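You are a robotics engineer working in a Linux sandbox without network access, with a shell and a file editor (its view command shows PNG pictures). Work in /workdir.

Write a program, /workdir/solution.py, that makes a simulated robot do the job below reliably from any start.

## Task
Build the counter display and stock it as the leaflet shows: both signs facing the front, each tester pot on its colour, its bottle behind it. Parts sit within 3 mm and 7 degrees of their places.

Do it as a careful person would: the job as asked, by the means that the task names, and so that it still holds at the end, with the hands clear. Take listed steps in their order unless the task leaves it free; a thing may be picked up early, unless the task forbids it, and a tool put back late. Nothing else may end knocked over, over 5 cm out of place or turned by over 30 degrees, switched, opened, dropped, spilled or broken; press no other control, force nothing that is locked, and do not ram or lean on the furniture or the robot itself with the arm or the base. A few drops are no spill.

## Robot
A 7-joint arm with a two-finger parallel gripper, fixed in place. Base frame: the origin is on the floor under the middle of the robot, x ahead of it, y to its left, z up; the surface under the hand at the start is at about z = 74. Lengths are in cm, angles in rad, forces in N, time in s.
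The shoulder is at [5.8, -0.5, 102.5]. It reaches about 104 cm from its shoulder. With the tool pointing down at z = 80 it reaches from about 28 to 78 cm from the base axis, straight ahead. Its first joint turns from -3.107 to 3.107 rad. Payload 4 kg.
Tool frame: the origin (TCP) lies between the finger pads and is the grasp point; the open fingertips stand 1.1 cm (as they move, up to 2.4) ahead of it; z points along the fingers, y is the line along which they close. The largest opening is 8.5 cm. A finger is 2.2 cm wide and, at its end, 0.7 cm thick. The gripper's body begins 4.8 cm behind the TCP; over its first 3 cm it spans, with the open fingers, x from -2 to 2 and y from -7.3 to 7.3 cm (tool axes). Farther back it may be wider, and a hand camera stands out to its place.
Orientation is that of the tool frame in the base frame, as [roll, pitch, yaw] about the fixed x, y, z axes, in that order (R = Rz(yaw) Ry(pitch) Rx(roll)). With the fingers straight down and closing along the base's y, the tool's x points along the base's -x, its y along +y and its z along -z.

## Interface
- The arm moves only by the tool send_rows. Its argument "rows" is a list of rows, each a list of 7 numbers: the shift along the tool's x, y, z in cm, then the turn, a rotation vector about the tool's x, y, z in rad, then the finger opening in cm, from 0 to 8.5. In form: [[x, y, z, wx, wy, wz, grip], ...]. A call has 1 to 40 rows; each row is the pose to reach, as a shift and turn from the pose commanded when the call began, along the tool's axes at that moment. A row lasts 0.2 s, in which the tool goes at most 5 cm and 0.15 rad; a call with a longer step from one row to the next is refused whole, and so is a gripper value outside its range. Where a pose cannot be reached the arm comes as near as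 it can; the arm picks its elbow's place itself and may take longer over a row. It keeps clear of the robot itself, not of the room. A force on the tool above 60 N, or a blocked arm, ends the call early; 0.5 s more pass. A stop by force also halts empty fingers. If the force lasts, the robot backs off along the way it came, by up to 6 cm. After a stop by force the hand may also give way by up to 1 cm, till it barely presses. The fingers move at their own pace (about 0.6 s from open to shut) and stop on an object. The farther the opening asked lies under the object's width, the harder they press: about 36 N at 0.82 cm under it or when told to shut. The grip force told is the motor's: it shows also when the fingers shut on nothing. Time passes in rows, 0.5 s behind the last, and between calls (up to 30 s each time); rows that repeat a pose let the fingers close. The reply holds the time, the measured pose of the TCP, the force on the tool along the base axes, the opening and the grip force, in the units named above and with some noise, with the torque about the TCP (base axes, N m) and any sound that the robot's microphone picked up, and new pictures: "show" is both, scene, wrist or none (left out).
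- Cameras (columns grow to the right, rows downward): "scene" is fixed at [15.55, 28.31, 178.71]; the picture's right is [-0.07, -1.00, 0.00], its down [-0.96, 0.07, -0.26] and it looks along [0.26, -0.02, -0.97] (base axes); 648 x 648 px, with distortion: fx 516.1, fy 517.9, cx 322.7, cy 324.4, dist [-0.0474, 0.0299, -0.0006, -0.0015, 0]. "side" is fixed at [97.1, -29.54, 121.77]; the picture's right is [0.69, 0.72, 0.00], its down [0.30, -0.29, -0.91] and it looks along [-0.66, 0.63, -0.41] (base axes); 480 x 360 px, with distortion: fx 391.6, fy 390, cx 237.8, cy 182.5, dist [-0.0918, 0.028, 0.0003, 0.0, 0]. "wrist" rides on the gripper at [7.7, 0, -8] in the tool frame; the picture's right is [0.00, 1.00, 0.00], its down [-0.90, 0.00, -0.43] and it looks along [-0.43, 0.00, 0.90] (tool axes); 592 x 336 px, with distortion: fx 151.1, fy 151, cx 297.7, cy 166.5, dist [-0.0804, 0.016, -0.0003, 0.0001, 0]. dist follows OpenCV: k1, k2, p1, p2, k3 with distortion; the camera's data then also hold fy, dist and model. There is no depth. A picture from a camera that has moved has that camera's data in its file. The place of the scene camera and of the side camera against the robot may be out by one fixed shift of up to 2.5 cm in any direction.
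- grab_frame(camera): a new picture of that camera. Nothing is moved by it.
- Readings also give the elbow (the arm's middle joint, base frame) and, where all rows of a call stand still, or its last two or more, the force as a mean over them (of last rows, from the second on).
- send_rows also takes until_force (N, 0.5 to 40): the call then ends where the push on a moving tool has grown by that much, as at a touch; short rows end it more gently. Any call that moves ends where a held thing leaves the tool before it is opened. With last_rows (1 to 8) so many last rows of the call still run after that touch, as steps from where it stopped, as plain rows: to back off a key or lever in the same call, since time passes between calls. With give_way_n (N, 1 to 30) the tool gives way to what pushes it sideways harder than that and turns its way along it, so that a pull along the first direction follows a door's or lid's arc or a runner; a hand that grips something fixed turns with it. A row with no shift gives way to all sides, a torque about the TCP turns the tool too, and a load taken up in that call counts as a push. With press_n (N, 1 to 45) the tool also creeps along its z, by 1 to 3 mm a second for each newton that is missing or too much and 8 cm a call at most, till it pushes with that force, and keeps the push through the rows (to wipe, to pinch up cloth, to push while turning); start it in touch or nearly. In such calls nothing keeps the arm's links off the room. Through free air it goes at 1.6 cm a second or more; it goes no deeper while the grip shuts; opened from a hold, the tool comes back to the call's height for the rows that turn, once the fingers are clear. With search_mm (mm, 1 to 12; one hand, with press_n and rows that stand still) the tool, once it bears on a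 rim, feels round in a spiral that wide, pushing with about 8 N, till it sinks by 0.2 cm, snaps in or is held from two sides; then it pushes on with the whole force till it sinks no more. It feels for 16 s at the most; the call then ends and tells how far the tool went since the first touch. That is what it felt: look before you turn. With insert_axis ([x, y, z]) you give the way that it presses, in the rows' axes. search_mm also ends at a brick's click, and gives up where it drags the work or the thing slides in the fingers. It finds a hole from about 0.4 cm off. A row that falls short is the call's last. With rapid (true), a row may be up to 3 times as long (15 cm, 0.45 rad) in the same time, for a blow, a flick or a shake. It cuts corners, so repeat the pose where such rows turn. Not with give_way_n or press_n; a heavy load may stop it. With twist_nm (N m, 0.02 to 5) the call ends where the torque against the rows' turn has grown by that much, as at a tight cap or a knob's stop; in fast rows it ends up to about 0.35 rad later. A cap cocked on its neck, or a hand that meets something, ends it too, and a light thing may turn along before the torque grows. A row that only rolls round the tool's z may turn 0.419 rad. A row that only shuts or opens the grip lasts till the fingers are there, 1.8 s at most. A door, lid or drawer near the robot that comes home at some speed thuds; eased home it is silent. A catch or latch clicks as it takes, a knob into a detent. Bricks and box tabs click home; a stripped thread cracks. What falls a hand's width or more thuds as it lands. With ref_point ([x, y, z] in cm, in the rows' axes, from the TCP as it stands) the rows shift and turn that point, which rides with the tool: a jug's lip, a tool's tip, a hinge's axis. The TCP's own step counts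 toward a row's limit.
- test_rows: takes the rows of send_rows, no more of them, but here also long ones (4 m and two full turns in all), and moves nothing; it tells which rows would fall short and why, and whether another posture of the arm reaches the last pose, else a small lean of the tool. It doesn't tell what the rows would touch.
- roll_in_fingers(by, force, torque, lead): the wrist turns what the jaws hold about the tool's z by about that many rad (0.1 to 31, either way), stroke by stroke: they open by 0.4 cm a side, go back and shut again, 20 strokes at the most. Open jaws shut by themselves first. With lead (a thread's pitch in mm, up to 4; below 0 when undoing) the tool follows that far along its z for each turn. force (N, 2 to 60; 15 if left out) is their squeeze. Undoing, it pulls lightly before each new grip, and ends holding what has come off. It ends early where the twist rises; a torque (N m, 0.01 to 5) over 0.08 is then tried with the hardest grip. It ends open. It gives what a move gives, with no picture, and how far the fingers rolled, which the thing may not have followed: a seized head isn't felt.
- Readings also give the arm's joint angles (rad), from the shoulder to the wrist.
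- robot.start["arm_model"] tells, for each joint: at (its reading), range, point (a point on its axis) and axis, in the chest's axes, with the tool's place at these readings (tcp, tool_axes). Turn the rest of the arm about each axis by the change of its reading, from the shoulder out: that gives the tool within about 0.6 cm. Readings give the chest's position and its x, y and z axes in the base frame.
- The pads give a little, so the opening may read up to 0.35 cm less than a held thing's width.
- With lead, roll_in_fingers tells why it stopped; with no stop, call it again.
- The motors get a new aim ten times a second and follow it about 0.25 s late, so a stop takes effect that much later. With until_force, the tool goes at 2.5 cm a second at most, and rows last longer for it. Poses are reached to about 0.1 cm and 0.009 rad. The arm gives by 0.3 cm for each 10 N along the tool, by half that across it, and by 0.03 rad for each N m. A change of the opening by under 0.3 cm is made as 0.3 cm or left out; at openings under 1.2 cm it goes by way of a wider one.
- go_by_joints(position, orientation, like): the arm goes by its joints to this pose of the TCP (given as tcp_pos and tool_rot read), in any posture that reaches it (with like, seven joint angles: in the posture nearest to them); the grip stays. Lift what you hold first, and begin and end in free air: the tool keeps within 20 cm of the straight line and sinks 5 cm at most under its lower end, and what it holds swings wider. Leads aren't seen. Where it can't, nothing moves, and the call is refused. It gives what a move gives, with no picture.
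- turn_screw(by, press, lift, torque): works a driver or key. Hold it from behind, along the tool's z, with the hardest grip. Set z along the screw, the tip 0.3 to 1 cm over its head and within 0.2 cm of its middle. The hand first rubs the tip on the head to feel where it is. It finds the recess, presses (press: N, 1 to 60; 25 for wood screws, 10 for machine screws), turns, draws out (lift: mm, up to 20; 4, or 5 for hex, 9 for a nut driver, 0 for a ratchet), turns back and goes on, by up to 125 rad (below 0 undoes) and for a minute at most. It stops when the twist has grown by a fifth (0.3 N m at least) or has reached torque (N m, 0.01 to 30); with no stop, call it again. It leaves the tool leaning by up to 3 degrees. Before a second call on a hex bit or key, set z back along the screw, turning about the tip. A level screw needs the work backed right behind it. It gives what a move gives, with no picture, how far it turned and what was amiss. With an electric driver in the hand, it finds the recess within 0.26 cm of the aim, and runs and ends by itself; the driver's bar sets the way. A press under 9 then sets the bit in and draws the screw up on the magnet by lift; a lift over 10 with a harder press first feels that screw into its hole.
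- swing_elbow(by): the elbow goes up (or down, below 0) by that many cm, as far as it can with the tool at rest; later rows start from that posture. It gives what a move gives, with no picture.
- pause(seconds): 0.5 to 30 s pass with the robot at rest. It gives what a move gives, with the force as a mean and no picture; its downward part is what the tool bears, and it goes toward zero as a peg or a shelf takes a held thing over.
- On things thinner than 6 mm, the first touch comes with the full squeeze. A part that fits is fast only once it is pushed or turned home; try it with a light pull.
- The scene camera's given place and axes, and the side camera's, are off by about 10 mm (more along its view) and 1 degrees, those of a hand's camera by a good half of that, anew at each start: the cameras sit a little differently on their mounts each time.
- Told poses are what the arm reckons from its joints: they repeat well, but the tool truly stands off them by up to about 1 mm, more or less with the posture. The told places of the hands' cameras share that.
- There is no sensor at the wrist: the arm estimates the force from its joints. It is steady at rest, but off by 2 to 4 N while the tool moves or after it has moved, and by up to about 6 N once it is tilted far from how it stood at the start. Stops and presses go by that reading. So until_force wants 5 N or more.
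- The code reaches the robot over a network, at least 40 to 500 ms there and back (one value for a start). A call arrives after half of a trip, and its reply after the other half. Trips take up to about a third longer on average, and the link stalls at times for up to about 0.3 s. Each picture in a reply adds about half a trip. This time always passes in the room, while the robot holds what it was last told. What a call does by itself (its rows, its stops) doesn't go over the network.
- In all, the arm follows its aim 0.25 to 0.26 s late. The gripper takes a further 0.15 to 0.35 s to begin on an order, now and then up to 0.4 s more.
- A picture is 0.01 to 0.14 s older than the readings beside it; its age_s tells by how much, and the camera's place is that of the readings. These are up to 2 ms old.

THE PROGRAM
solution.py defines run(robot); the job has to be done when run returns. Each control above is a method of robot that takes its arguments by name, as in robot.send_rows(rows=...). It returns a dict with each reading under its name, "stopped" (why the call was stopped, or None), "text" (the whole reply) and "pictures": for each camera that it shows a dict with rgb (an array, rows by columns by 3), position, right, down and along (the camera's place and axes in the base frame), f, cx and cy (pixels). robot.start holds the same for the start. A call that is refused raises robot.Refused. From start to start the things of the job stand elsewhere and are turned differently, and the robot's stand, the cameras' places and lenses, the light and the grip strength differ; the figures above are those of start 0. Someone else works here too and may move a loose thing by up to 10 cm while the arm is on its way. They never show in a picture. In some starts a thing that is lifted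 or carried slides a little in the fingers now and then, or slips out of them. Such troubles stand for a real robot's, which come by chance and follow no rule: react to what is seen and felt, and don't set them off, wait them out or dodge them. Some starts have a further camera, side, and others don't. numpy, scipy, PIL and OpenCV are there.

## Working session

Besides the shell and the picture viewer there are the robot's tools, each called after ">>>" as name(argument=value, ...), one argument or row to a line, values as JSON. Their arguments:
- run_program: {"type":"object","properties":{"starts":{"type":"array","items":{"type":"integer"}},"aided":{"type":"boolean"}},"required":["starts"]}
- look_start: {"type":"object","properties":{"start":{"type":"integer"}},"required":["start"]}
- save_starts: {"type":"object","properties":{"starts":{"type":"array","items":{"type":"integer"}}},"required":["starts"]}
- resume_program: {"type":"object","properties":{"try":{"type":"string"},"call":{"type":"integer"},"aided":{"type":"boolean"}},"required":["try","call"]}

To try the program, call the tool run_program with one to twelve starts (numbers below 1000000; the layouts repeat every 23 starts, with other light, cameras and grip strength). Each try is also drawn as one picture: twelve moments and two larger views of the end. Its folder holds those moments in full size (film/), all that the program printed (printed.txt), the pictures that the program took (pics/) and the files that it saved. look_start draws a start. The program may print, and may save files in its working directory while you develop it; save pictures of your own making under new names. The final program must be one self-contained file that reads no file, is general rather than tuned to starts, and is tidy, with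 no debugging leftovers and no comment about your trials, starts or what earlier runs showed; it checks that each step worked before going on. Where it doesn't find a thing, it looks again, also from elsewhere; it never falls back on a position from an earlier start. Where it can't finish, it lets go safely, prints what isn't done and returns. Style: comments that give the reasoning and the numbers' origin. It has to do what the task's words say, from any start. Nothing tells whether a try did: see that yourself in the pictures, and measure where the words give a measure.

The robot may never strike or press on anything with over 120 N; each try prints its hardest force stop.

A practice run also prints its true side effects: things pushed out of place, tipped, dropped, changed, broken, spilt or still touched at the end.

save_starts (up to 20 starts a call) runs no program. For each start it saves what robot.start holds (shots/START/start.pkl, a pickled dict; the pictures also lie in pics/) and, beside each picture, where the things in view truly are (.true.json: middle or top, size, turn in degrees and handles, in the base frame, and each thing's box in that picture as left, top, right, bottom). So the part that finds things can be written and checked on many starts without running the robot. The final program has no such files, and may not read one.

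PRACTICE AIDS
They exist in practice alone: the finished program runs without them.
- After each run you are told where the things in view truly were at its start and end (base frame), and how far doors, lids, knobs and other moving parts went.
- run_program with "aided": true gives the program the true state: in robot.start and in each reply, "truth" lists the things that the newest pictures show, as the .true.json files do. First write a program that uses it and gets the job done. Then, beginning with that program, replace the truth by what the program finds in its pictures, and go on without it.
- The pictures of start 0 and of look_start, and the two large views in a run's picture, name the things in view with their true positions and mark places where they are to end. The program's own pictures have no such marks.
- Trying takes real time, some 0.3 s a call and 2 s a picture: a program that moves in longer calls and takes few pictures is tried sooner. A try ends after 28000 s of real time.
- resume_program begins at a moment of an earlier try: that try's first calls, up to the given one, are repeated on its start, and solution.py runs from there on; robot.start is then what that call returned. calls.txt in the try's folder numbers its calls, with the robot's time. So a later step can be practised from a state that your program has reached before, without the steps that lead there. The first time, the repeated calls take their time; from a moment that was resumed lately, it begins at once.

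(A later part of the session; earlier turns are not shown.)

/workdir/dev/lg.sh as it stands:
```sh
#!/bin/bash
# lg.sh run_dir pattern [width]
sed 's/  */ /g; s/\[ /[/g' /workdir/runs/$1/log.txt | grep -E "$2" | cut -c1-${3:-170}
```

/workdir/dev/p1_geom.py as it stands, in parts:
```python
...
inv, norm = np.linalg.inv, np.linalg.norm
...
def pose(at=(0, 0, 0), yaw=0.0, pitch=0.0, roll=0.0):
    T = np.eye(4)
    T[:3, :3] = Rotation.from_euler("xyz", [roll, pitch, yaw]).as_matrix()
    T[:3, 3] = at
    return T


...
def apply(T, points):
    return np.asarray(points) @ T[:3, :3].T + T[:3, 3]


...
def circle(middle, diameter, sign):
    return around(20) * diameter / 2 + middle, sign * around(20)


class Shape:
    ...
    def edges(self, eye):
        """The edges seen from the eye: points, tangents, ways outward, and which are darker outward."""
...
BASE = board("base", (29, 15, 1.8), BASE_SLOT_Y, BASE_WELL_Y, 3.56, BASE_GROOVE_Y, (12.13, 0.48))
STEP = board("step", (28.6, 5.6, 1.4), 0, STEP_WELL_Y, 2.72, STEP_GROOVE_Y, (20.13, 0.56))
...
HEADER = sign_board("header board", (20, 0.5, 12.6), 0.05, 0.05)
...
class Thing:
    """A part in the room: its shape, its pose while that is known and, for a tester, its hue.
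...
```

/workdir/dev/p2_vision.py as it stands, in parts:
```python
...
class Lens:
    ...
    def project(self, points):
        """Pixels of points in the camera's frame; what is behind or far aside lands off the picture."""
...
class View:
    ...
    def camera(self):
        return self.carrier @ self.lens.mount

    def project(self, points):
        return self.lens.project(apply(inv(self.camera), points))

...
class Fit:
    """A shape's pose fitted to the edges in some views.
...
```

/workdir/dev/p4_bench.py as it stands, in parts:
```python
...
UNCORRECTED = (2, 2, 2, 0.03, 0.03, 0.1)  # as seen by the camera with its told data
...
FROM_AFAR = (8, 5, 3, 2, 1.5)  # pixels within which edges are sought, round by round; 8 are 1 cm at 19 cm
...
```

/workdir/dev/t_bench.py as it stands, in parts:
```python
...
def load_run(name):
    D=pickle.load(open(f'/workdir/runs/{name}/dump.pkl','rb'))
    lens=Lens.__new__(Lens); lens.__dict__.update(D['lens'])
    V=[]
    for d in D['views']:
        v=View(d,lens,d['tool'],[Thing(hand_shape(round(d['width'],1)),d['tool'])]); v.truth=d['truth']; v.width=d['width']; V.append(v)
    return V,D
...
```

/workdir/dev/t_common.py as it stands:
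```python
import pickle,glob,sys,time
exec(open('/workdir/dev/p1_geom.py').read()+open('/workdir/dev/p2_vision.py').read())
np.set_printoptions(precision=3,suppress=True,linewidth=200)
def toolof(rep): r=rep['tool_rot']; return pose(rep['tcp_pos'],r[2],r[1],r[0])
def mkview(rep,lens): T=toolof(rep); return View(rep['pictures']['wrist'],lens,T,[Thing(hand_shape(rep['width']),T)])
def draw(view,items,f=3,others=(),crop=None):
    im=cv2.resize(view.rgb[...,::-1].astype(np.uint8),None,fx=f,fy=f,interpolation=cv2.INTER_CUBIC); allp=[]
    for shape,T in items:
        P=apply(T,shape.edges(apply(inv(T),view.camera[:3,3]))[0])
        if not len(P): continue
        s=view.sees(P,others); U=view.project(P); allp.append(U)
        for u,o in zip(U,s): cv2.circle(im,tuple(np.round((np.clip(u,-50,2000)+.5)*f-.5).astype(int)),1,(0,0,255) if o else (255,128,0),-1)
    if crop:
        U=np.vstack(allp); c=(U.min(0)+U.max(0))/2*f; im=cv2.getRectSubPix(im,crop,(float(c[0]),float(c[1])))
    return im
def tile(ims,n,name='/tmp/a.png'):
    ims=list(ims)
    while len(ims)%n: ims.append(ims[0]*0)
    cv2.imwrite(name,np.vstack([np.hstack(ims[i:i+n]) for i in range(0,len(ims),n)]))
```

>>> run_program(
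  starts=[116,120,121,122,123,124,125,126,127,128],
)

```text
start 116: the program ran to its end; ended at 863 s after 233 calls; force stops 0; side effects: none; picture: runs/029_start116/film.png
truly, at the start (base frame, cm): display base middle [48.4, 37.6, 74.9], turned -146.0 degrees; display side middle [19.8, 64.3, 77.8], turned -45.0 degrees; display side middle [14.5, 59.0, 77.8], turned -45.0 degrees; display step middle [28.7, 61.2, 75.1], turned 45.0 degrees; header board middle [18.9, 70.9, 80.9], turned 45.0 degrees; front sign middle [27.9, 72.5, 76.0], turned 45.0 degrees; tester pot middle [57.8, 23.2, 76.0], turned -47.0 degrees; tester bottle middle [72.4, 25.8, 78.0], turned -47.0 degrees; tester pot middle [71.5, 35.8, 76.0], turned -47.0 degrees; tester bottle middle [58.7, 13.2, 78.0], turned -47.0 degrees; tester pot middle [53.3, 19.0, 76.0], turned -47.0 degrees; tester bottle middle [76.9, 30.0, 78.0], turned -47.0 degrees; tester pot middle [62.4, 27.4, 76.0], turned -47.0 degrees; tester bottle middle [63.3, 17.4, 78.0], turned -47.0 degrees; tester pot middle [67.0, 31.6, 76.0], turned -47.0 degrees; tester bottle middle [67.8, 21.6, 78.0], turned -47.0 degrees
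truly, at the end (base frame, cm): display base middle [48.4, 37.6, 74.9], turned -146.0 degrees; display side middle [40.1, 27.0, 78.0], turned 34.0 degrees; display side middle [61.4, 41.2, 78.0], turned -146.0 degrees; display step middle [50.7, 34.1, 81.0], turned -146.0 degrees; header board middle [51.7, 32.7, 87.0], turned -146.0 degrees; front sign middle [44.9, 42.9, 76.4], turned -146.0 degrees; tester pot middle [54.9, 45.1, 76.6], turned -176.0 degrees; tester bottle middle [58.2, 40.3, 84.5], turned -175.0 degrees; tester pot middle [50.8, 42.5, 76.6], turned -133.0 degrees; tester bottle middle [54.2, 37.5, 84.5], turned 66.0 degrees; tester pot middle [46.9, 39.7, 76.6], turned 143.0 degrees; tester bottle middle [50.2, 34.9, 84.5], turned -178.0 degrees; tester pot middle [43.0, 37.1, 76.6], turned -134.0 degrees; tester bottle middle [46.2, 32.3, 84.5], turned -173.0 degrees; tester pot middle [39.0, 34.5, 76.6], turned -132.0 degrees; tester bottle middle [42.2, 29.5, 84.5], turned 81.0 degrees

start 120: the program ran to its end; ended at 2188 s after 490 calls; force stops 0; side effects: tester pot green on the floor; picture: runs/029_start120/film.png
truly, at the start (base frame, cm): display base middle [50.1, 37.4, 74.9], turned 136.0 degrees; display side middle [23.3, 53.7, 77.8], turned -45.0 degrees; display side middle [18.0, 48.4, 77.8], turned -45.0 degrees; display step middle [32.2, 50.6, 75.1], turned 45.0 degrees; header board middle [22.4, 60.3, 80.9], turned 45.0 degrees; front sign middle [31.5, 61.9, 76.0], turned 45.0 degrees; tester pot middle [62.7, 11.2, 76.0], turned -46.0 degrees; tester bottle middle [77.2, 14.0, 78.0], turned -46.0 degrees; tester pot middle [76.7, 22.3, 76.0], turned -145.0 degrees; tester bottle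 middle [63.8, 1.1, 78.0], turned -46.0 degrees; tester pot middle [58.3, 6.9, 76.0], turned -46.0 degrees; tester bottle middle [81.7, 18.3, 78.0], turned -46.0 degrees; tester pot middle [67.2, 15.5, 76.0], turned -46.0 degrees; tester bottle middle [68.3, 5.4, 78.0], turned -46.0 degrees; tester pot middle [71.7, 19.8, 76.0], turned -46.0 degrees; tester bottle middle [72.7, 9.7, 78.0], turned -46.0 degrees
truly, at the end (base frame, cm): display base middle [57.8, 31.1, 74.9], turned 138.0 degrees; display side middle [64.5, 19.4, 78.0], turned 138.0 degrees; display side middle [56.0, 28.3, 79.1], turned -71.0 degrees; display step middle [40.0, 42.4, 75.1], turned 47.0 degrees; header board middle [29.8, 51.8, 80.9], turned 47.0 degrees; front sign middle [62.0, 35.8, 76.4], turned 138.0 degrees; tester pot middle [66.7, 26.6, 76.6], turned 22.0 degrees; tester bottle middle [78.4, 13.1, 78.0], turned -43.0 degrees; tester pot middle [63.2, 29.9, 76.6], turned -34.0 degrees; tester bottle middle [65.6, -0.4, 78.0], turned -44.0 degrees; tester pot middle [20.3, 15.9, 1.7], turned 151.0 degrees; tester bottle middle [82.6, 17.6, 78.0], turned -43.0 degrees; tester pot middle [56.0, 36.3, 76.6], turned -3.0 degrees; tester bottle middle [69.8, 4.1, 78.0], turned -44.0 degrees; tester pot middle [52.4, 39.5, 76.6], turned -54.0 degrees; tester bottle middle [74.1, 8.6, 78.0], turned -43.0 degrees
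Not done: a side is not in its place; it is nowhere to be seen.
Not done: a step is not in its place; what it rests on is missing.
Not done: a header board is not in its place; what it rests on is missing.
Not done: a bottle is not in its place; what it rests on is missing.
Not done: a bottle is not in its place; what it rests on is missing.
Not done: a bottle is not in its place; what it rests on is missing.
Not done: a bottle is not in its place; what it rests on is missing.
Not done: a bottle is not in its place; what it rests on is missing.
Not done: a pot is not in its place; it is nowhere to be seen.

start 121: the program ran to its end; ended at 797 s after 210 calls; force stops 0; side effects: none; picture: runs/029_start121/film.png
truly, at the start (base frame, cm): display base middle [51.6, 37.2, 74.9], turned -146.0 degrees; display side middle [26.9, 57.3, 77.8], turned -45.0 degrees; display side middle [21.6, 52.0, 77.8], turned -45.0 degrees; display step middle [35.7, 54.1, 75.1], turned 45.0 degrees; header board middle [26.0, 63.8, 80.9], turned 45.0 degrees; front sign middle [35.0, 65.4, 76.0], turned 45.0 degrees; tester pot middle [65.1, 15.9, 76.0], turned -49.0 degrees; tester bottle middle [79.7, 18.1, 78.0], turned -49.0 degrees; tester pot middle [79.1, 28.2, 76.0], turned -49.0 degrees; tester bottle middle [65.7, 5.8, 78.0], turned -49.0 degrees; tester pot middle [60.4, 11.9, 76.0], turned -49.0 degrees; tester bottle middle [84.3, 22.1, 78.0], turned -49.0 degrees; tester pot middle [69.7, 20.0, 76.0], turned -49.0 degrees; tester bottle middle [70.3, 9.9, 78.0], turned -49.0 degrees; tester pot middle [74.4, 24.1, 76.0], turned -49.0 degrees; tester bottle middle [75.0, 14.0, 78.0], turned -49.0 degrees
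truly, at the end (base frame, cm): display base middle [51.6, 37.2, 74.9], turned -146.0 degrees; display side middle [64.7, 40.7, 78.0], turned -146.0 degrees; display side middle [43.4, 26.5, 78.0], turned -146.0 degrees; display step middle [54.1, 33.7, 81.0], turned -146.0 degrees; header board middle [55.1, 32.2, 87.0], turned -146.0 degrees; front sign middle [48.2, 42.5, 76.4], turned -146.0 degrees; tester pot middle [58.3, 44.7, 76.6], turned 45.0 degrees; tester bottle middle [61.6, 39.8, 84.5], turned -149.0 degrees; tester pot middle [54.1, 42.0, 76.6], turned -45.0 degrees; tester bottle middle [57.6, 37.0, 84.5], turned 61.0 degrees; tester pot middle [50.3, 39.3, 76.6], turned -160.0 degrees; tester bottle middle [53.6, 34.3, 84.5], turned -162.0 degrees; tester pot middle [46.3, 36.7, 76.6], turned -133.0 degrees; tester bottle middle [49.6, 31.7, 84.5], turned -163.0 degrees; tester pot middle [42.3, 34.0, 76.6], turned -135.0 degrees; tester bottle middle [45.7, 29.1, 84.5], turned -180.0 degrees

start 122: the program ran to its end; ended at 688 s after 202 calls; force stops 0; side effects: none; picture: runs/029_start122/film.png
truly, at the start (base frame, cm): display base middle [46.4, 27.9, 74.9], turned 136.0 degrees; display side middle [20.2, 50.2, 77.8], turned -44.0 degrees; display side middle [14.9, 44.8, 77.8], turned -44.0 degrees; display step middle [29.1, 47.0, 75.1], turned 46.0 degrees; header board middle [19.2, 56.7, 80.9], turned 46.0 degrees; front sign middle [28.2, 58.4, 76.0], turned 46.0 degrees; tester pot middle [58.5, 7.7, 76.0], turned -47.0 degrees; tester bottle middle [73.0, 10.5, 78.0], turned -47.0 degrees; tester pot middle [72.0, 20.5, 76.0], turned -47.0 degrees; tester bottle middle [59.4, -2.3, 78.0],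 turned -47.0 degrees; tester pot middle [53.9, 3.5, 76.0], turned -47.0 degrees; tester bottle middle [77.5, 14.7, 78.0], turned -47.0 degrees; tester pot middle [63.0, 12.0, 76.0], turned -47.0 degrees; tester bottle middle [63.9, 1.9, 78.0], turned -47.0 degrees; tester pot middle [67.5, 16.3, 76.0], turned -47.0 degrees; tester bottle middle [68.5, 6.2, 78.0], turned -47.0 degrees
truly, at the end (base frame, cm): display base middle [46.4, 27.9, 74.9], turned 136.0 degrees; display side middle [52.8, 16.0, 78.0], turned 136.0 degrees; display side middle [34.2, 33.6, 78.0], turned 137.0 degrees; display step middle [43.5, 24.8, 81.0], turned 136.0 degrees; header board middle [42.3, 23.4, 87.0], turned 136.0 degrees; front sign middle [50.8, 32.5, 76.4], turned 136.0 degrees; tester pot middle [55.2, 23.2, 76.6], turned -30.0 degrees; tester bottle middle [51.1, 18.7, 84.5], turned 121.0 degrees; tester pot middle [51.7, 26.5, 76.6], turned 148.0 degrees; tester bottle middle [47.7, 22.1, 84.5], turned -30.0 degrees; tester pot middle [48.2, 29.7, 76.6], turned -11.0 degrees; tester bottle middle [44.2, 25.4, 84.5], turned 121.0 degrees; tester pot middle [44.8, 33.1, 76.6], turned 168.0 degrees; tester bottle middle [40.7, 28.8, 84.5], turned -73.0 degrees; tester pot middle [41.3, 36.5, 76.6], turned 78.0 degrees; tester bottle middle [37.2, 32.0, 84.5], turned 49.0 degrees

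start 123: the program ran to its end; ended at 747 s after 197 calls; force stops 0; side effects: none; picture: runs/029_start123/film.png
truly, at the start (base frame, cm): display base middle [44.0, 40.6, 74.9], turned -62.0 degrees; display side middle [15.9, 61.0, 77.8], turned -49.0 degrees; display side middle [10.3, 56.1, 77.8], turned -49.0 degrees; display step middle [24.5, 57.3, 75.1], turned 41.0 degrees; header board middle [15.4, 67.6, 80.9], turned 41.0 degrees; front sign middle [24.5, 68.6, 76.0], turned 41.0 degrees; tester pot middle [55.2, 18.3, 76.0], turned -45.0 degrees; tester bottle middle [69.6, 21.5, 78.0], turned -45.0 degrees; tester pot middle [70.8, 31.2, 76.0], turned -125.0 degrees; tester bottle middle [56.6, 8.2, 78.0], turned -45.0 degrees; tester pot middle [50.9, 13.8, 76.0], turned -45.0 degrees; tester bottle middle [74.0, 25.9, 78.0], turned -45.0 degrees; tester pot middle [59.6, 22.7, 76.0], turned -45.0 degrees; tester bottle middle [60.9, 12.6, 78.0], turned -45.0 degrees; tester pot middle [63.9, 27.1, 76.0], turned -45.0 degrees; tester bottle middle [65.3, 17.0, 78.0], turned -45.0 degrees
truly, at the end (base frame, cm): display base middle [44.0, 40.6, 74.9], turned -62.0 degrees; display side middle [41.8, 53.9, 78.0], turned -62.0 degrees; display side middle [53.9, 31.3, 78.0], turned -62.0 degrees; display step middle [47.8, 42.6, 81.0], turned -62.0 degrees; header board middle [49.4, 43.5, 87.0], turned -62.0 degrees; front sign middle [38.4, 37.6, 76.4], turned -62.0 degrees; tester pot middle [37.2, 47.9, 76.6], turned 89.0 degrees; tester bottle middle [42.5, 50.7, 84.5], turned 73.0 degrees; tester pot middle [39.5, 43.6, 76.6], turned 146.0 degrees; tester bottle middle [44.7, 46.5, 84.5], turned -104.0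 degrees; tester pot middle [41.8, 39.4, 76.6], turned 39.0 degrees; tester bottle middle [47.0, 42.1, 84.5], turned 14.0 degrees; tester pot middle [43.9, 35.1, 76.6], turned 87.0 degrees; tester bottle middle [49.3, 38.0, 84.5], turned -104.0 degrees; tester pot middle [46.3, 30.8, 76.6], turned -43.0 degrees; tester bottle middle [51.6, 33.8, 84.5], turned -29.0 degrees

start 124: the program ran to its end; ended at 622 s after 184 calls; force stops 0; side effects: none; picture: runs/029_start124/film.png
truly, at the start (base frame, cm): display base middle [43.4, 32.4, 74.9], turned 58.0 degrees; display side middle [12.7, 57.3, 77.8], turned -45.0 degrees; display side middle [7.4, 52.0, 77.8], turned -45.0 degrees; display step middle [21.6, 54.1, 75.1], turned 45.0 degrees; header board middle [11.8, 63.8, 80.9], turned 45.0 degrees; front sign middle [20.9, 65.4, 76.0], turned 45.0 degrees; tester pot middle [52.0, 15.1, 76.0], turned -45.0 degrees; tester bottle middle [66.4, 18.3, 78.0], turned -45.0 degrees; tester pot middle [64.8, 29.1, 76.0], turned -68.0 degrees; tester bottle middle [53.3, 5.1, 78.0], turned -45.0 degrees; tester pot middle [47.6, 10.7, 76.0], turned -45.0 degrees; tester bottle middle [70.8, 22.8, 78.0], turned -45.0 degrees; tester pot middle [56.4, 19.5, 76.0], turned -45.0 degrees; tester bottle middle [57.7, 9.5, 78.0], turned -45.0 degrees; tester pot middle [60.7, 24.0, 76.0], turned -45.0 degrees; tester bottle middle [62.0, 13.9, 78.0], turned -45.0 degrees
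truly, at the end (base frame, cm): display base middle [43.4, 32.4, 74.9], turned 58.0 degrees; display side middle [32.9, 23.9, 78.0], turned 57.0 degrees; display side middle [46.6, 45.5, 78.0], turned 58.0 degrees; display step middle [39.7, 34.7, 81.0], turned 57.0 degrees; header board middle [38.2, 35.7, 87.0], turned 57.0 degrees; front sign middle [48.7, 29.0, 76.4], turned 57.0 degrees; tester pot middle [40.5, 22.9, 76.6], turned -109.0 degrees; tester bottle middle [35.4, 26.2, 84.5], turned -108.0 degrees; tester pot middle [43.1, 27.0, 76.6], turned 49.0 degrees; tester bottle middle [38.0, 30.2, 84.5], turned 28.0 degrees; tester pot middle [45.6, 31.1, 76.6], turned -70.0 degrees; tester bottle middle [40.5, 34.2, 84.5], turned 28.0 degrees; tester pot middle [48.2, 35.1, 76.6], turned -59.0 degrees; tester bottle middle [43.1, 38.3, 84.5], turned -104.0 degrees; tester pot middle [50.8, 39.1, 76.6], turned -103.0 degrees; tester bottle middle [45.6, 42.3, 84.5], turned -150.0 degrees

start 125: the program ran to its end; ended at 753 s after 213 calls; force stops 0; side effects: none; picture: runs/029_start125/film.png
truly, at the start (base frame, cm): display base middle [46.7, 34.5, 74.9], turned 26.0 degrees; display side middle [23.3, 53.7, 77.8], turned -45.0 degrees; display side middle [18.0, 48.4, 77.8], turned -45.0 degrees; display step middle [32.2, 50.6, 75.1], turned 45.0 degrees; header board middle [22.4, 60.3, 80.9], turned 45.0 degrees; front sign middle [31.5, 61.9, 76.0], turned 45.0 degrees; tester pot middle [62.0, 11.3, 76.0], turned -27.0 degrees; tester bottle middle [76.3, 14.7, 78.0], turned -47.0 degrees; tester pot middle [75.4, 24.8, 76.0], turned -47.0 degrees; tester bottle middle [62.7, 2.1, 78.0], turned -47.0 degrees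; tester pot middle [57.2, 7.9, 76.0], turned -47.0 degrees; tester bottle middle [80.9, 18.9, 78.0], turned -47.0 degrees; tester pot middle [66.3, 16.3, 76.0], turned -47.0 degrees; tester bottle middle [67.2, 6.3, 78.0], turned -47.0 degrees; tester pot middle [70.9, 20.6, 76.0], turned -47.0 degrees; tester bottle middle [71.8, 10.5, 78.0], turned -47.0 degrees
truly, at the end (base frame, cm): display base middle [46.7, 34.5, 74.9], turned 26.0 degrees; display side middle [56.4, 44.0, 78.0], turned -154.0 degrees; display side middle [33.3, 32.9, 78.0], turned -154.0 degrees; display step middle [44.9, 38.4, 81.0], turned 26.0 degrees; header board middle [44.2, 39.9, 87.0], turned 26.0 degrees; front sign middle [49.4, 28.9, 76.4], turned 26.0 degrees; tester pot middle [39.2, 28.1, 76.6], turned -121.0 degrees; tester bottle middle [36.6, 33.5, 84.5], turned 10.0 degrees; tester pot middle [43.5, 30.1, 76.6], turned 38.0 degrees; tester bottle middle [41.0, 35.6, 84.5], turned -142.0 degrees; tester pot middle [47.8, 32.3, 76.6], turned -66.0 degrees; tester bottle middle [45.3, 37.5, 84.5], turned 100.0 degrees; tester pot middle [52.2, 34.3, 76.6], turned -122.0 degrees; tester bottle middle [49.6, 39.7, 84.5], turned -153.0 degrees; tester pot middle [56.4, 36.4, 76.6], turned 38.0 degrees; tester bottle middle [53.9, 41.8, 84.5], turned -77.0 degrees
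Not done: a header board is not in its place; it has left its seat.

start 126: the program ran to its end; ended at 751 s after 209 calls; force stops 0; side effects: none; picture: runs/029_start126/film.png
truly, at the start (base frame, cm): display base middle [37.7, 41.2, 74.9], turned -129.0 degrees; display side middle [16.3, 60.8, 77.8], turned -45.0 degrees; display side middle [11.0, 55.5, 77.8], turned -45.0 degrees; display step middle [25.1, 57.6, 75.1], turned 45.0 degrees; header board middle [15.4, 67.4, 80.9], turned 45.0 degrees; front sign middle [24.4, 68.9, 76.0], turned 45.0 degrees; tester pot middle [54.5, 18.7, 76.0], turned -49.0 degrees; tester bottle middle [69.1, 20.7, 78.0], turned -49.0 degrees; tester pot middle [68.6, 30.8, 76.0], turned -49.0 degrees; tester bottle middle [55.0, 8.6, 78.0], turned -49.0 degrees; tester pot middle [49.8, 14.7, 76.0], turned -49.0 degrees; tester bottle middle [73.8, 24.8, 78.0], turned -49.0 degrees; tester pot middle [59.2, 22.8, 76.0], turned -49.0 degrees; tester bottle middle [59.7, 12.6, 78.0], turned -49.0 degrees; tester pot middle [64.7, 25.2, 76.0], turned -37.0 degrees; tester bottle middle [64.4, 16.7, 78.0], turned -49.0 degrees
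truly, at the end (base frame, cm): display base middle [37.7, 41.2, 74.9], turned -129.0 degrees; display side middle [49.2, 48.3, 78.0], turned 50.0 degrees; display side middle [32.9, 28.6, 78.0], turned -130.0 degrees; display step middle [41.0, 38.5, 81.0], turned -130.0 degrees; header board middle [42.4, 37.3, 87.0], turned -130.0 degrees; front sign middle [32.8, 45.3, 76.4], turned -129.0 degrees; tester pot middle [41.7, 50.2, 76.6], turned 35.0 degrees; tester bottle middle [46.5, 46.5, 84.5], turned 32.0 degrees; tester pot middle [38.6, 46.6, 76.6], turned -118.0 degrees; tester bottle middle [43.5, 42.8, 84.5], turned -148.0 degrees; tester pot middle [35.6, 42.9, 76.6], turned 108.0 degrees; tester bottle middle [40.3, 39.0, 84.5], turned -44.0 degrees; tester pot middle [32.5, 39.2, 76.6], turned 91.0 degrees; tester bottle middle [37.2, 35.3, 84.5], turned 66.0 degrees; tester pot middle [29.6, 35.4, 76.6], turned -3.0 degrees; tester bottle middle [34.2, 31.6, 84.5], turned 33.0 degrees

start 127: the program ran to its end; ended at 750 s after 218 calls; force stops 0; side effects: none; picture: runs/029_start127/film.png
truly, at the start (base frame, cm): display base middle [51.7, 32.7, 74.9], turned -44.0 degrees; display side middle [21.8, 52.0, 77.8], turned -41.0 degrees; display side middle [16.8, 46.4, 77.8], turned -41.0 degrees; display step middle [30.8, 49.4, 75.1], turned 49.0 degrees; header board middle [20.5, 58.5, 80.9], turned 49.0 degrees; front sign middle [29.4, 60.6, 76.0], turned 49.0 degrees; tester pot middle [61.9, 11.7, 76.0], turned -49.0 degrees; tester bottle middle [76.5, 13.8, 78.0], turned -49.0 degrees; tester pot middle [76.9, 24.1, 76.0], turned -133.0 degrees; tester bottle middle [62.4, 1.6, 78.0], turned -49.0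 degrees; tester pot middle [57.2, 7.7, 76.0], turned -49.0 degrees; tester bottle middle [81.2, 17.9, 78.0], turned -49.0 degrees; tester pot middle [66.6, 15.8, 76.0], turned -49.0 degrees; tester bottle middle [67.1, 5.7, 78.0], turned -49.0 degrees; tester pot middle [71.3, 19.9, 76.0], turned -49.0 degrees; tester bottle middle [71.8, 9.8, 78.0], turned -49.0 degrees
truly, at the end (base frame, cm): display base middle [51.0, 32.0, 74.9], turned -40.0 degrees; display side middle [63.5, 27.0, 78.0], turned 140.0 degrees; display side middle [44.0, 43.6, 78.0], turned 140.0 degrees; display step middle [53.8, 35.3, 81.0], turned -41.0 degrees; header board middle [54.9, 36.7, 87.0], turned -40.0 degrees; front sign middle [46.9, 27.1, 76.4], turned -40.0 degrees; tester pot middle [42.0, 36.3, 76.6], turned 106.0 degrees; tester bottle middle [45.9, 40.9, 84.5], turned -74.0 degrees; tester pot middle [45.7, 33.2, 76.6], turned -114.0 degrees; tester bottle middle [49.6, 37.8, 84.5], turned -15.0 degrees; tester pot middle [49.4, 30.1, 76.6], turned -71.0 degrees; tester bottle middle [53.2, 34.7, 84.5], turned -58.0 degrees; tester pot middle [53.0, 26.9, 76.6], turned 170.0 degrees; tester bottle middle [56.8, 31.5, 84.5], turned -56.0 degrees; tester pot middle [56.7, 23.8, 76.6], turned -27.0 degrees; tester bottle middle [60.5, 28.3, 84.5], turned -115.0 degrees

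start 128: the program ran to its end; ended at 751 s after 212 calls; force stops 0; side effects: none; picture: runs/029_start128/film.png
truly, at the start (base frame, cm): display base middle [38.9, 43.2, 74.9], turned -147.0 degrees; display side middle [12.7, 64.3, 77.8], turned -45.0 degrees; display side middle [7.4, 59.0, 77.8], turned -45.0 degrees; display step middle [21.6, 61.2, 75.1], turned 45.0 degrees; header board middle [11.8, 70.9, 80.9], turned 45.0 degrees; front sign middle [20.9, 72.5, 76.0], turned 45.0 degrees; tester pot middle [52.0, 21.2, 76.0], turned -43.0 degrees; tester bottle middle [66.3, 24.8, 78.0], turned -43.0 degrees; tester pot middle [64.7, 34.8, 76.0], turned -43.0 degrees; tester bottle middle [53.6, 11.2, 78.0], turned -43.0 degrees; tester pot middle [47.7, 16.7, 76.0], turned -43.0 degrees; tester bottle middle [71.1, 31.0, 78.0], turned 2.0 degrees; tester pot middle [56.2, 25.7, 76.0], turned -43.0 degrees; tester bottle middle [57.8, 15.7, 78.0], turned -43.0 degrees; tester pot middle [60.3, 31.2, 76.0], turned 132.0 degrees; tester bottle middle [62.0, 20.3, 78.0], turned -43.0 degrees
truly, at the end (base frame, cm): display base middle [38.8, 43.0, 74.9], turned -147.0 degrees; display side middle [51.8, 46.4, 78.0], turned 33.0 degrees; display side middle [30.5, 32.3, 78.0], turned -146.0 degrees; display step middle [41.1, 39.4, 81.0], turned -147.0 degrees; header board middle [42.1, 37.9, 87.0], turned -146.0 degrees; front sign middle [35.3, 48.2, 76.4], turned -147.0 degrees; tester pot middle [45.3, 50.5, 76.6], turned 22.0 degrees; tester bottle middle [48.7, 45.5, 84.5], turned 50.0 degrees; tester pot middle [41.3, 47.8, 76.6], turned -133.0 degrees; tester bottle middle [44.7, 42.9, 84.5], turned 36.0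 degrees; tester pot middle [37.4, 45.1, 76.6], turned 147.0 degrees; tester bottle middle [40.6, 40.1, 84.5], turned -130.0 degrees; tester pot middle [33.3, 42.5, 76.6], turned 53.0 degrees; tester bottle middle [36.7, 37.6, 84.5], turned 54.0 degrees; tester pot middle [29.3, 39.9, 76.6], turned -10.0 degrees; tester bottle middle [32.6, 34.9, 84.5], turned 21.0 degrees
```

```bash
cd /workdir/dev; ./lg.sh 029_start120 '=====|TROUBLE|STAGE|DRAG|DRAW|SETTLE|base\?|spot side|HOST|stock' 150 | head -36; for s in 116 121 122 123 124 125 126 127 128; do echo "--- $s"; ./lg.sh 029_start$s 'TROUBLE|STAGE|DRAG|DRAW|SETTLE|base\? 0\.[0-6]|HOST|RIGHT|SEARCHED' 130 | head -9; done
```

```text
spot side [(1.02, 0.64, 2, 282)] 
spot side [] NONE
===== side
TROUBLE side it is not where it was [32.25 54.14 86.02] 
stock 1 []
spot side [(1.5, 0.87, 1, 257), (1.3, 0.85, 1, 346), (1.25, 0.75, 0, 131)] 
stock 1 []
spot side [(1.35, 0.77, 1, 189), (1.31, 0.75, 0, 276), (1.1, 0.74, 0, 378)] 
===== side
spot side [(1.2, 0.63, 0, 117), (1.15, 0.58, 0, 125), (1.07, 0.5, 0, 162)] 
stock 0 []
spot side [] NONE
stock 0 []
spot side [(1.08, 0.73, 93, 237), (1.05, 0.76, 96, 228)] 
stock 0 []
spot side [] NONE
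stock 0 []
spot side [(1.14, 0.68, 3, 173), (1.09, 0.72, 86, 233), (1.08, 0.68, 4, 244)] 
stock 0 []
spot side [] NONE
TROUBLE side it is nowhere to be seen [10.94 50.06 88.5 ] 
spot side [(1.27, 0.68, 1, 115), (1.23, 0.63, 0, 123), (1.17, 0.63, 87, 176)] 
stock 0 []
spot side [] NONE
stock 0 []
spot side [(1.05, 0.62, 0, 205), (1.01, 0.57, 3, 104)] 
stock 1 ['step']
spot side [] NONE
stock 1 ['step']
spot side [] NONE
TROUBLE side it is nowhere to be seen [29.59 52.49 88.52] 
===== step
===== header board
===== bottle
===== bottle
===== bottle
--- 116
TROUBLE front sign stopped in row 6: the held thing left the tool; the commanded pose is [27.48 72.45 81.15] 
--- 121
--- 122
TROUBLE pot it is not where it was [58.37 7.31 84.42] 
--- 123
--- 124
--- 125
RIGHT
--- 126
--- 127
SEARCHED -0.13 [0.441 -0.995]
RIGHT
--- 128
SEARCHED -0.174 [0.393 0.136]
RIGHT
```

View /workdir/runs/029_start120/film.png

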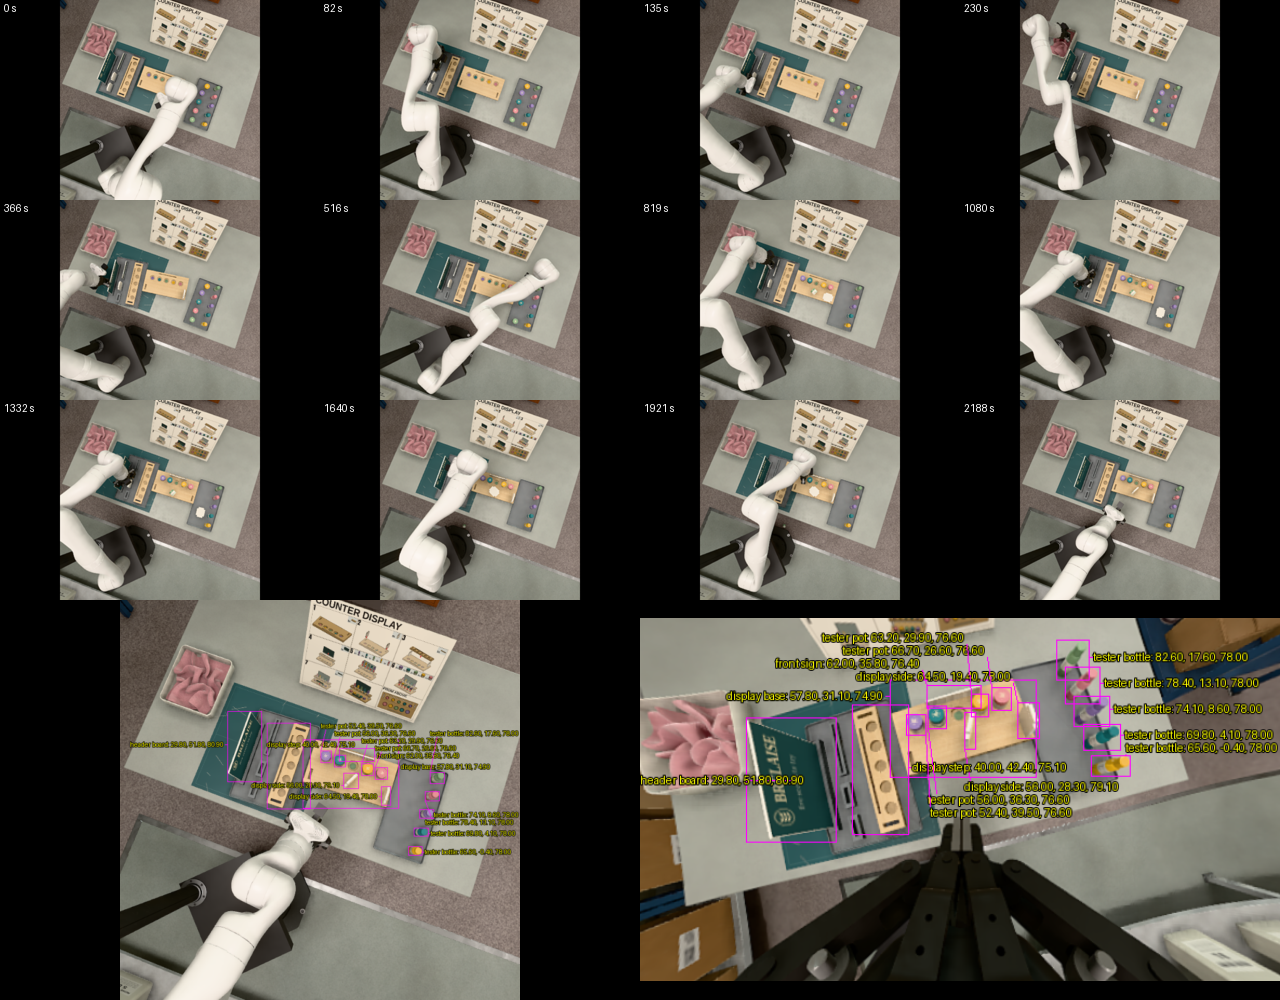

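```bash
cd /workdir/dev; export OMP_NUM_THREADS=1; ./lg.sh 029_start120 '.' 200 | sed -n 20,44p | grep -v '^ go' | cut -c1-120; echo ...; ./lg.sh 029_start120 'rows|view|spot|stock' 220 | awk -F'[][s]' '/rows/{t=$2+0} t>=215 && t<=345' | sed 's/ M \[[^]]*\]//; s/ w .* q / q /' | cut -c1-110 | head -60
```

```text
 [32s] rows 12 [53.49 32.6 86.19] F [-0.2 -1.6 -0.1] M [0.23 -0.09 -0.07] w 0.0 ff 25.4 q [0.2 0.9 -0.5 1.2 0.1 1.1 1.6]
 view 6
 [36s] rows 18 [46.61 34.63 86.58] F [-0.7 -0.4 -0.3] M [0.22 -0.12 0. ] w 0.0 ff 26.3 q [0.8 0.6 0.1 1.7 -0.1 0.6 0.1] 
 view 7
 [41s] rows 19 [49.81 38.22 86.47] F [-1.2 -0.8 0.4] M [0.14 -0.15 0.05] w 0.0 ff 26.0 q [0.9 0.8 0.5 1.3 -0.5 1.2 -1.2]
 view 8
 [44s] rows 14 [49.47 34.22 86.06] F [-0.7 -1.5 -0.6] M [0.39 -0.16 -0.01] w 0.0 ff 25.8 q [0.8 0.6 0.5 1.8 -1.1 0.7 -1.
 view 9
cal 6 [-0.115 0.183 0.236 0.004 -0.002 -0.011 -0.001 -1.72 -0.961 0.058] 
agree [0.934 0.763 0.917 0.91 0.957 0.891]
hues [-8.624 43.416 112.983 -175.3 -95.873]
spot step [(1.05, 0.59, 0, 1234)] 
leaflet 0.394 [14.75 -3.25 0. 0. 0. -0.03]
spot header board [] NONE
spot front sign [] NONE
spot side [(1.02, 0.64, 2, 282)] 
spot side [] NONE
spot pot [(0.85, 0.55, 0, 312), (0.67, 0.47, 0, 321)] 
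spot pot [(0.91, 0.59, 0, 324), (0.65, 0.39, 0, 320)] 
spot pot [(0.8, 0.6, 0, 306)] 
spot pot [(0.86, 0.48, 0, 314)] 
...
 [218s] rows 14 [17.55 62.03 88.51] F [0.1 1. -0.9] q [1.3 1.2 -0.4 0.5 0.4 1.7 0.1] 
 view 34
 [223s] rows 21 [16.31 61.1 88.55] F [-1.4 -0.2 -1.3] q [1.2 0.9 -0.7 1.2 0.8 1.2 1.5] 
 view 35
stock 0 []
spot side [(1.08, 0.73, 93, 237), (1.05, 0.76, 96, 228)] 
 [230s] rows 11 [31.81 76.6 88.59] F [0. -1.3 -0.6] q [1.2 1.2 -0.6 0.5 0.9 1.2 1.8] 
 view 36
 [235s] rows 21 [30.72 69.7 88.52] F [-0.1 -1.5 -0.1] q [1.1 1.2 -0.6 0.5 0.6 1.4 0. ] 
 view 37
 [238s] rows 13 [28.35 73.42 88.44] F [-0.2 -1.3 -1. ] q [1.3 1.2 -0.3 0.5 0.5 1.3 -0.9] 
 view 38
 [242s] rows 17 [33.14 75.48 88.56] F [-2.3 -0.8 -0.1] q [1.1 1.2 -0.4 0.5 0.2 1.2 -2. ] 
 view 39
stock 0 []
spot side [] NONE
 [250s] rows 10 [21.25 63.88 88.62] F [-1.3 0.2 -1.3] q [1. 0.9 -0.5 1. 0.2 1.1 -2.1] 
 view 40
 [254s] rows 17 [16.65 61.27 88.48] F [-1.5 -0.8 0.1] q [1.2 0.8 -0.5 1.3 0.7 1.1 -1.3] 
 view 41
 [257s] rows 13 [20.96 65.55 88.5 ] F [-1.2 -1.9 0. ] q [1.2 1.2 -0.7 0.5 0.7 1.7 0. ] 
 view 42
 [262s] rows 21 [19.79 64.75 88.64] F [-0.2 -0.5 0.3] q [1.1 1.1 -0.9 1. 1. 1.4 1.5] 
 view 43
stock 0 []
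spot side [(1.14, 0.68, 3, 173), (1.09, 0.72, 86, 233), (1.08, 0.68, 4, 244)] 
 [270s] rows 10 [9.44 50.64 88.56] F [-0.2 -0.6 -1.6] q [1.1 0.8 -1. 1.6 1. 1.2 1.2] 
 view 44
 [275s] rows 21 [10.5 51.76 88.57] F [1.9 -1.8 -0.6] q [1.2 0.9 -0.6 1.2 0.5 1.5 -0.1] 
 view 45
 [278s] rows 14 [6.78 46.91 87.53] F [-0.4 -0.7 -0.1] q [1.5 0.5 -0.3 1.9 0.5 0.7 -1.3] 
 view 46
 [282s] rows 17 [10.94 50.06 88.5 ] F [0.3 -0.7 -1.6] q [1.2 0.6 -0.2 1.7 -0.2 0.8 -1.9] 
 view 47
stock 0 []
spot side [] NONE
 [290s] rows 10 [10.95 50.08 96.5 ] F [-2.4 -0.1 -2.2] q [1.2 0.5 -0.2 1.6 -0.1 1. -1.9] 
 [294s] rows 19 [45.12 7.9 100.04] F [-1.7 -1.4 1.4] q [0.7 -0. 0.5 2.2 0.1 0.5 -0. ] 
 view 48
 [298s] rows 16 [53.63 20.25 99.8 ] F [-0.2 -1.7 -0.4] q [0.8 0.6 0.6 1.3 -0.1 1.3 -1.4] 
 view 49
 [304s] rows 24 [20.16 36.79 99.81] F [-0.7 -0.8 -1.2] q [1.3 -0. 0.1 2.2 0. 0.5 0. ] 
 view 50
 [308s] rows 16 [33.6 43.56 99.74] F [-1.2 -1.1 0.3] q [0.9 0.5 0.1 1.3 -0.3 1.3 1.7] 
 view 51
spot side [(1.27, 0.68, 1, 115), (1.23, 0.63, 0, 123), (1.17, 0.63, 87, 176)] 
 [319s] rows 13 [26.05 71.19 88.44] F [-1.3 -1.1 0.9] q [1.4 1.1 0.1 0.5 0.2 1.4 2. ] 
 view 52
 [324s] rows 21 [27.02 71.23 88.56] F [0. -1.3 -0.5] q [1.3 1.1 0.2 0.5 -0.2 1.4 0.2] 
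 view 53
 [328s] rows 13 [22.69 68.01 88.49] F [0. -1.6 -0.2] q [1.6 1. 0.5 0.9 -0.2 1.1 -0.7] 
 view 54
 [332s] rows 17 [27.44 70.36 88.6 ] F [-0.5 -1.8 -1. ] q [1.3 1.1 0.4 0.5 -0.6 1.4 -1.9] 
 view 55
stock 0 []
spot side [] NONE
 [338s] rows 7 [23.45 66.29 88.52] F [-1. -0.6 0.2] q [1.4 1. 0.4 0.9 -0.6 1.3 -1.7] 
 view 56
 [342s] rows 17 [18.87 63.89 88.43] F [-1.9 -0.5 -0.6] q [1.7 0.8 0.4 1.2 -0.2 1. -0.7] 
 view 57
```

```bash
cd /workdir/dev; export OMP_NUM_THREADS=1; ./lg.sh 029_start120 '^cal' 150; for s in 116 121 122 123 124 125 126 127 128; do ./lg.sh 029_start$s '^cal [0-9]|spot (step|header|front|side)|leaflet' 100 | head -7 | sed 's/), (.*//; s/spot //; s/header board/hd/; s/front sign/sg/; s/leaflet \([0-9.]*\).*/lf \1/' | tr '\n' ' ' | cut -c1-250; echo; done; cat > t_x.py <<'EOF'
from t_bench import *
from t_common import tile
V,D=load_run('029_start120')
base=pose((50.1,37.4,74.0),np.radians(136)); step=pose((32.2,50.6,74.4),np.radians(45)); hd=pose((22.4,60.3,74.6),np.radians(45))
ims=[]
for i in range(10):
    o=[]
    for sh,p in ((BASE,base),(STEP,step)):
        f=max((Fit(Thing(sh),p@pose(yaw=y),[V[i]],UNCORRECTED,FROM_AFAR) for y in ((0,np.pi) if sh is STEP else (0,))),key=lambda f:f.support); o+=[round(f.support,2),f.expected,(f.place-p)[:3,3].round(2)]
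    print(i,*o)
for i in (0,3,4,2):
    im=V[i].rgb[...,::-1].astype(np.uint8).copy()
    for sh,p in ((BASE,base),(STEP,step),(HEADER,hd)):
        for u in V[i].project(apply(p,sh.edges(apply(inv(p),V[i].camera[:3,3]))[0])): cv2.circle(im,tuple(int(round(x)) for x in u),0,(0,0,255),-1)
    ims.append(cv2.resize(im,None,fx=1.2,fy=1.2))
tile(ims,2)
EOF
python3 t_x.py
```

```text
cal [0.487 0.254 0.493 -0.001 -0.011 0.012 -0.001 0.147 0.041 0.043] 
cal 6 [-0.115 0.183 0.236 0.004 -0.002 -0.011 -0.001 -1.72 -0.961 0.058] 
cal 6 [-0.384 -0.276 0.013 0.003 -0.01 0.007 0.001 -0.448 -0.537 0.106]  step [(1.57, 0.96, 0, 1233 lf 0.872 hd [(1.42, 0.84, 1, 172 sg [(1.59, 0.95, 0, 168 side [(1.49, 0.97, 0, 223 side [(1.49, 0.97, 0, 200 

cal 6 [0.006 0.111 0.132 -0.004 -0.001 0.008 0.004 -0.724 -0.421 0.187]  step [(1.55, 0.94, 0, 1232)]  lf 0.826 hd [(1.5, 0.89, 2, 282 sg [(1.53, 0.91, 0, 168 side [(1.42, 0.93, 1, 210 side [(1.41, 0.95, 1, 218 

cal 6 [-0.069 -0.463 -1.051 0.017 -0.005 -0.012 0.001 -0.621 -0.897 0.051]  step [(1.52, 0.94, 0, 1224)]  lf 0.814 hd [(1.44, 0.85, 0, 240 sg [(1.44, 0.87, 0, 176 side [(1.43, 0.92, 1, 220 side [(1.41, 0.93, 0, 253)]  

cal 6 [-0.327 0.609 -0.812 -0.005 -0.005 -0.003 0.003 -0.539 -0.685 0.158]  step [(1.5, 0.93, 0, 1232)]  lf 0.863 hd [(1.43, 0.83, 1, 474 sg [(1.52, 0.9, 0, 168 side [(1.44, 0.91, 0, 221 side [(1.39, 0.93, 1, 245 

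cal 6 [0.23 -0.275 0.465 -0.003 -0.01 -0.001 0.002 -1.065 -0.779 0.111]  step [(1.49, 0.96, 0, 1257)]  lf 0.867 hd [(1.49, 0.9, 2, 212 sg [(1.6, 0.95, 1, 170 side [(1.46, 0.96, 1, 237 side [(1.37, 0.94, 1, 201 

cal 3 [0. 0. 0. 0. 0. 0. 0. 0. 0. 0.]  cal 5 [-0.611 0.847 -1.847 0.003 0.003 0.012 0.002 -1.028 -1.165 0.167]  step [(1.45, 0.92, 0, 1232)]  lf 0.857 hd [(1.36, 0.78, 0, 557 sg [(1.48, 0.91, 0, 168 side [(1.38, 0.96, 0, 221 

cal 6 [-0.055 -0.293 0.878 0.006 0.005 -0.008 0.003 -0.523 -0.904 0.2 ]  step [(1.49, 0.93, 0, 1232)]  lf 0.857 hd [(1.39, 0.83, 0, 532 sg [(1.5, 0.91, 0, 172 side [(1.32, 0.84, 0, 213 side [(1.26, 0.86, 0, 244)]  

cal 6 [0.097 0.232 0.414 0.001 -0.003 -0.003 0.002 -0.758 -0.778 0.095]  step [(1.44, 0.94, 0, 1236)]  lf 0.858 hd [(1.41, 0.84, 0, 437 sg [(1.54, 0.93, 0, 168 side [(1.41, 0.95, 1, 225 side [(1.39, 0.88, 1, 220)]  

cal 6 [-0.152 0.43 -0.07 0.002 -0.007 -0.008 0.003 -1.019 -0.902 0.104]  step [(1.54, 0.95, 0, 1232)]  lf 0.88 hd [(1.36, 0.79, 0, 254 sg [(1.51, 0.88, 0, 168 side [(1.44, 0.9, 1, 213 side [(1.4, 0.91, 0, 260)]  

0 0.94 328 [-0.04 -0.05 -0.1 ] 0.97 308 [-0.31 -0.44 -0.38]
1 0.95 328 [-0.47 -0.17 -0.53] 0.71 308 [-0.09 -1.36  0.19]
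2 0.98 131 [-0.33 -0.22 -0.43] 0.04 3 [ 0.07 -0.07 -0.12]
3 0.93 328 [0.24 0.46 0.35] 0.99 308 [0.03 0.11 0.11]
4 0.92 134 [0.23 0.44 0.1 ] 0.99 308 [ 0.02  0.04 -0.05]
5 0.94 250 [ 0.02 -0.   -0.06] 0.0 0 [0. 0. 0.]
6 0.98 259 [-0.03 -0.06 -0.18] 0.0 0 [0. 0. 0.]
7 0.98 322 [-0.05  0.06 -0.15] 1.0 308 [-0.32 -0.39 -0.3 ]
8 0.98 227 [ 0.01 -0.04 -0.15] 0.96 72 [ 0.13 -0.66 -0.08]
9 0.97 325 [-0.07  0.02 -0.18] 0.96 307 [-0.53 -0.25 -0.42]
```

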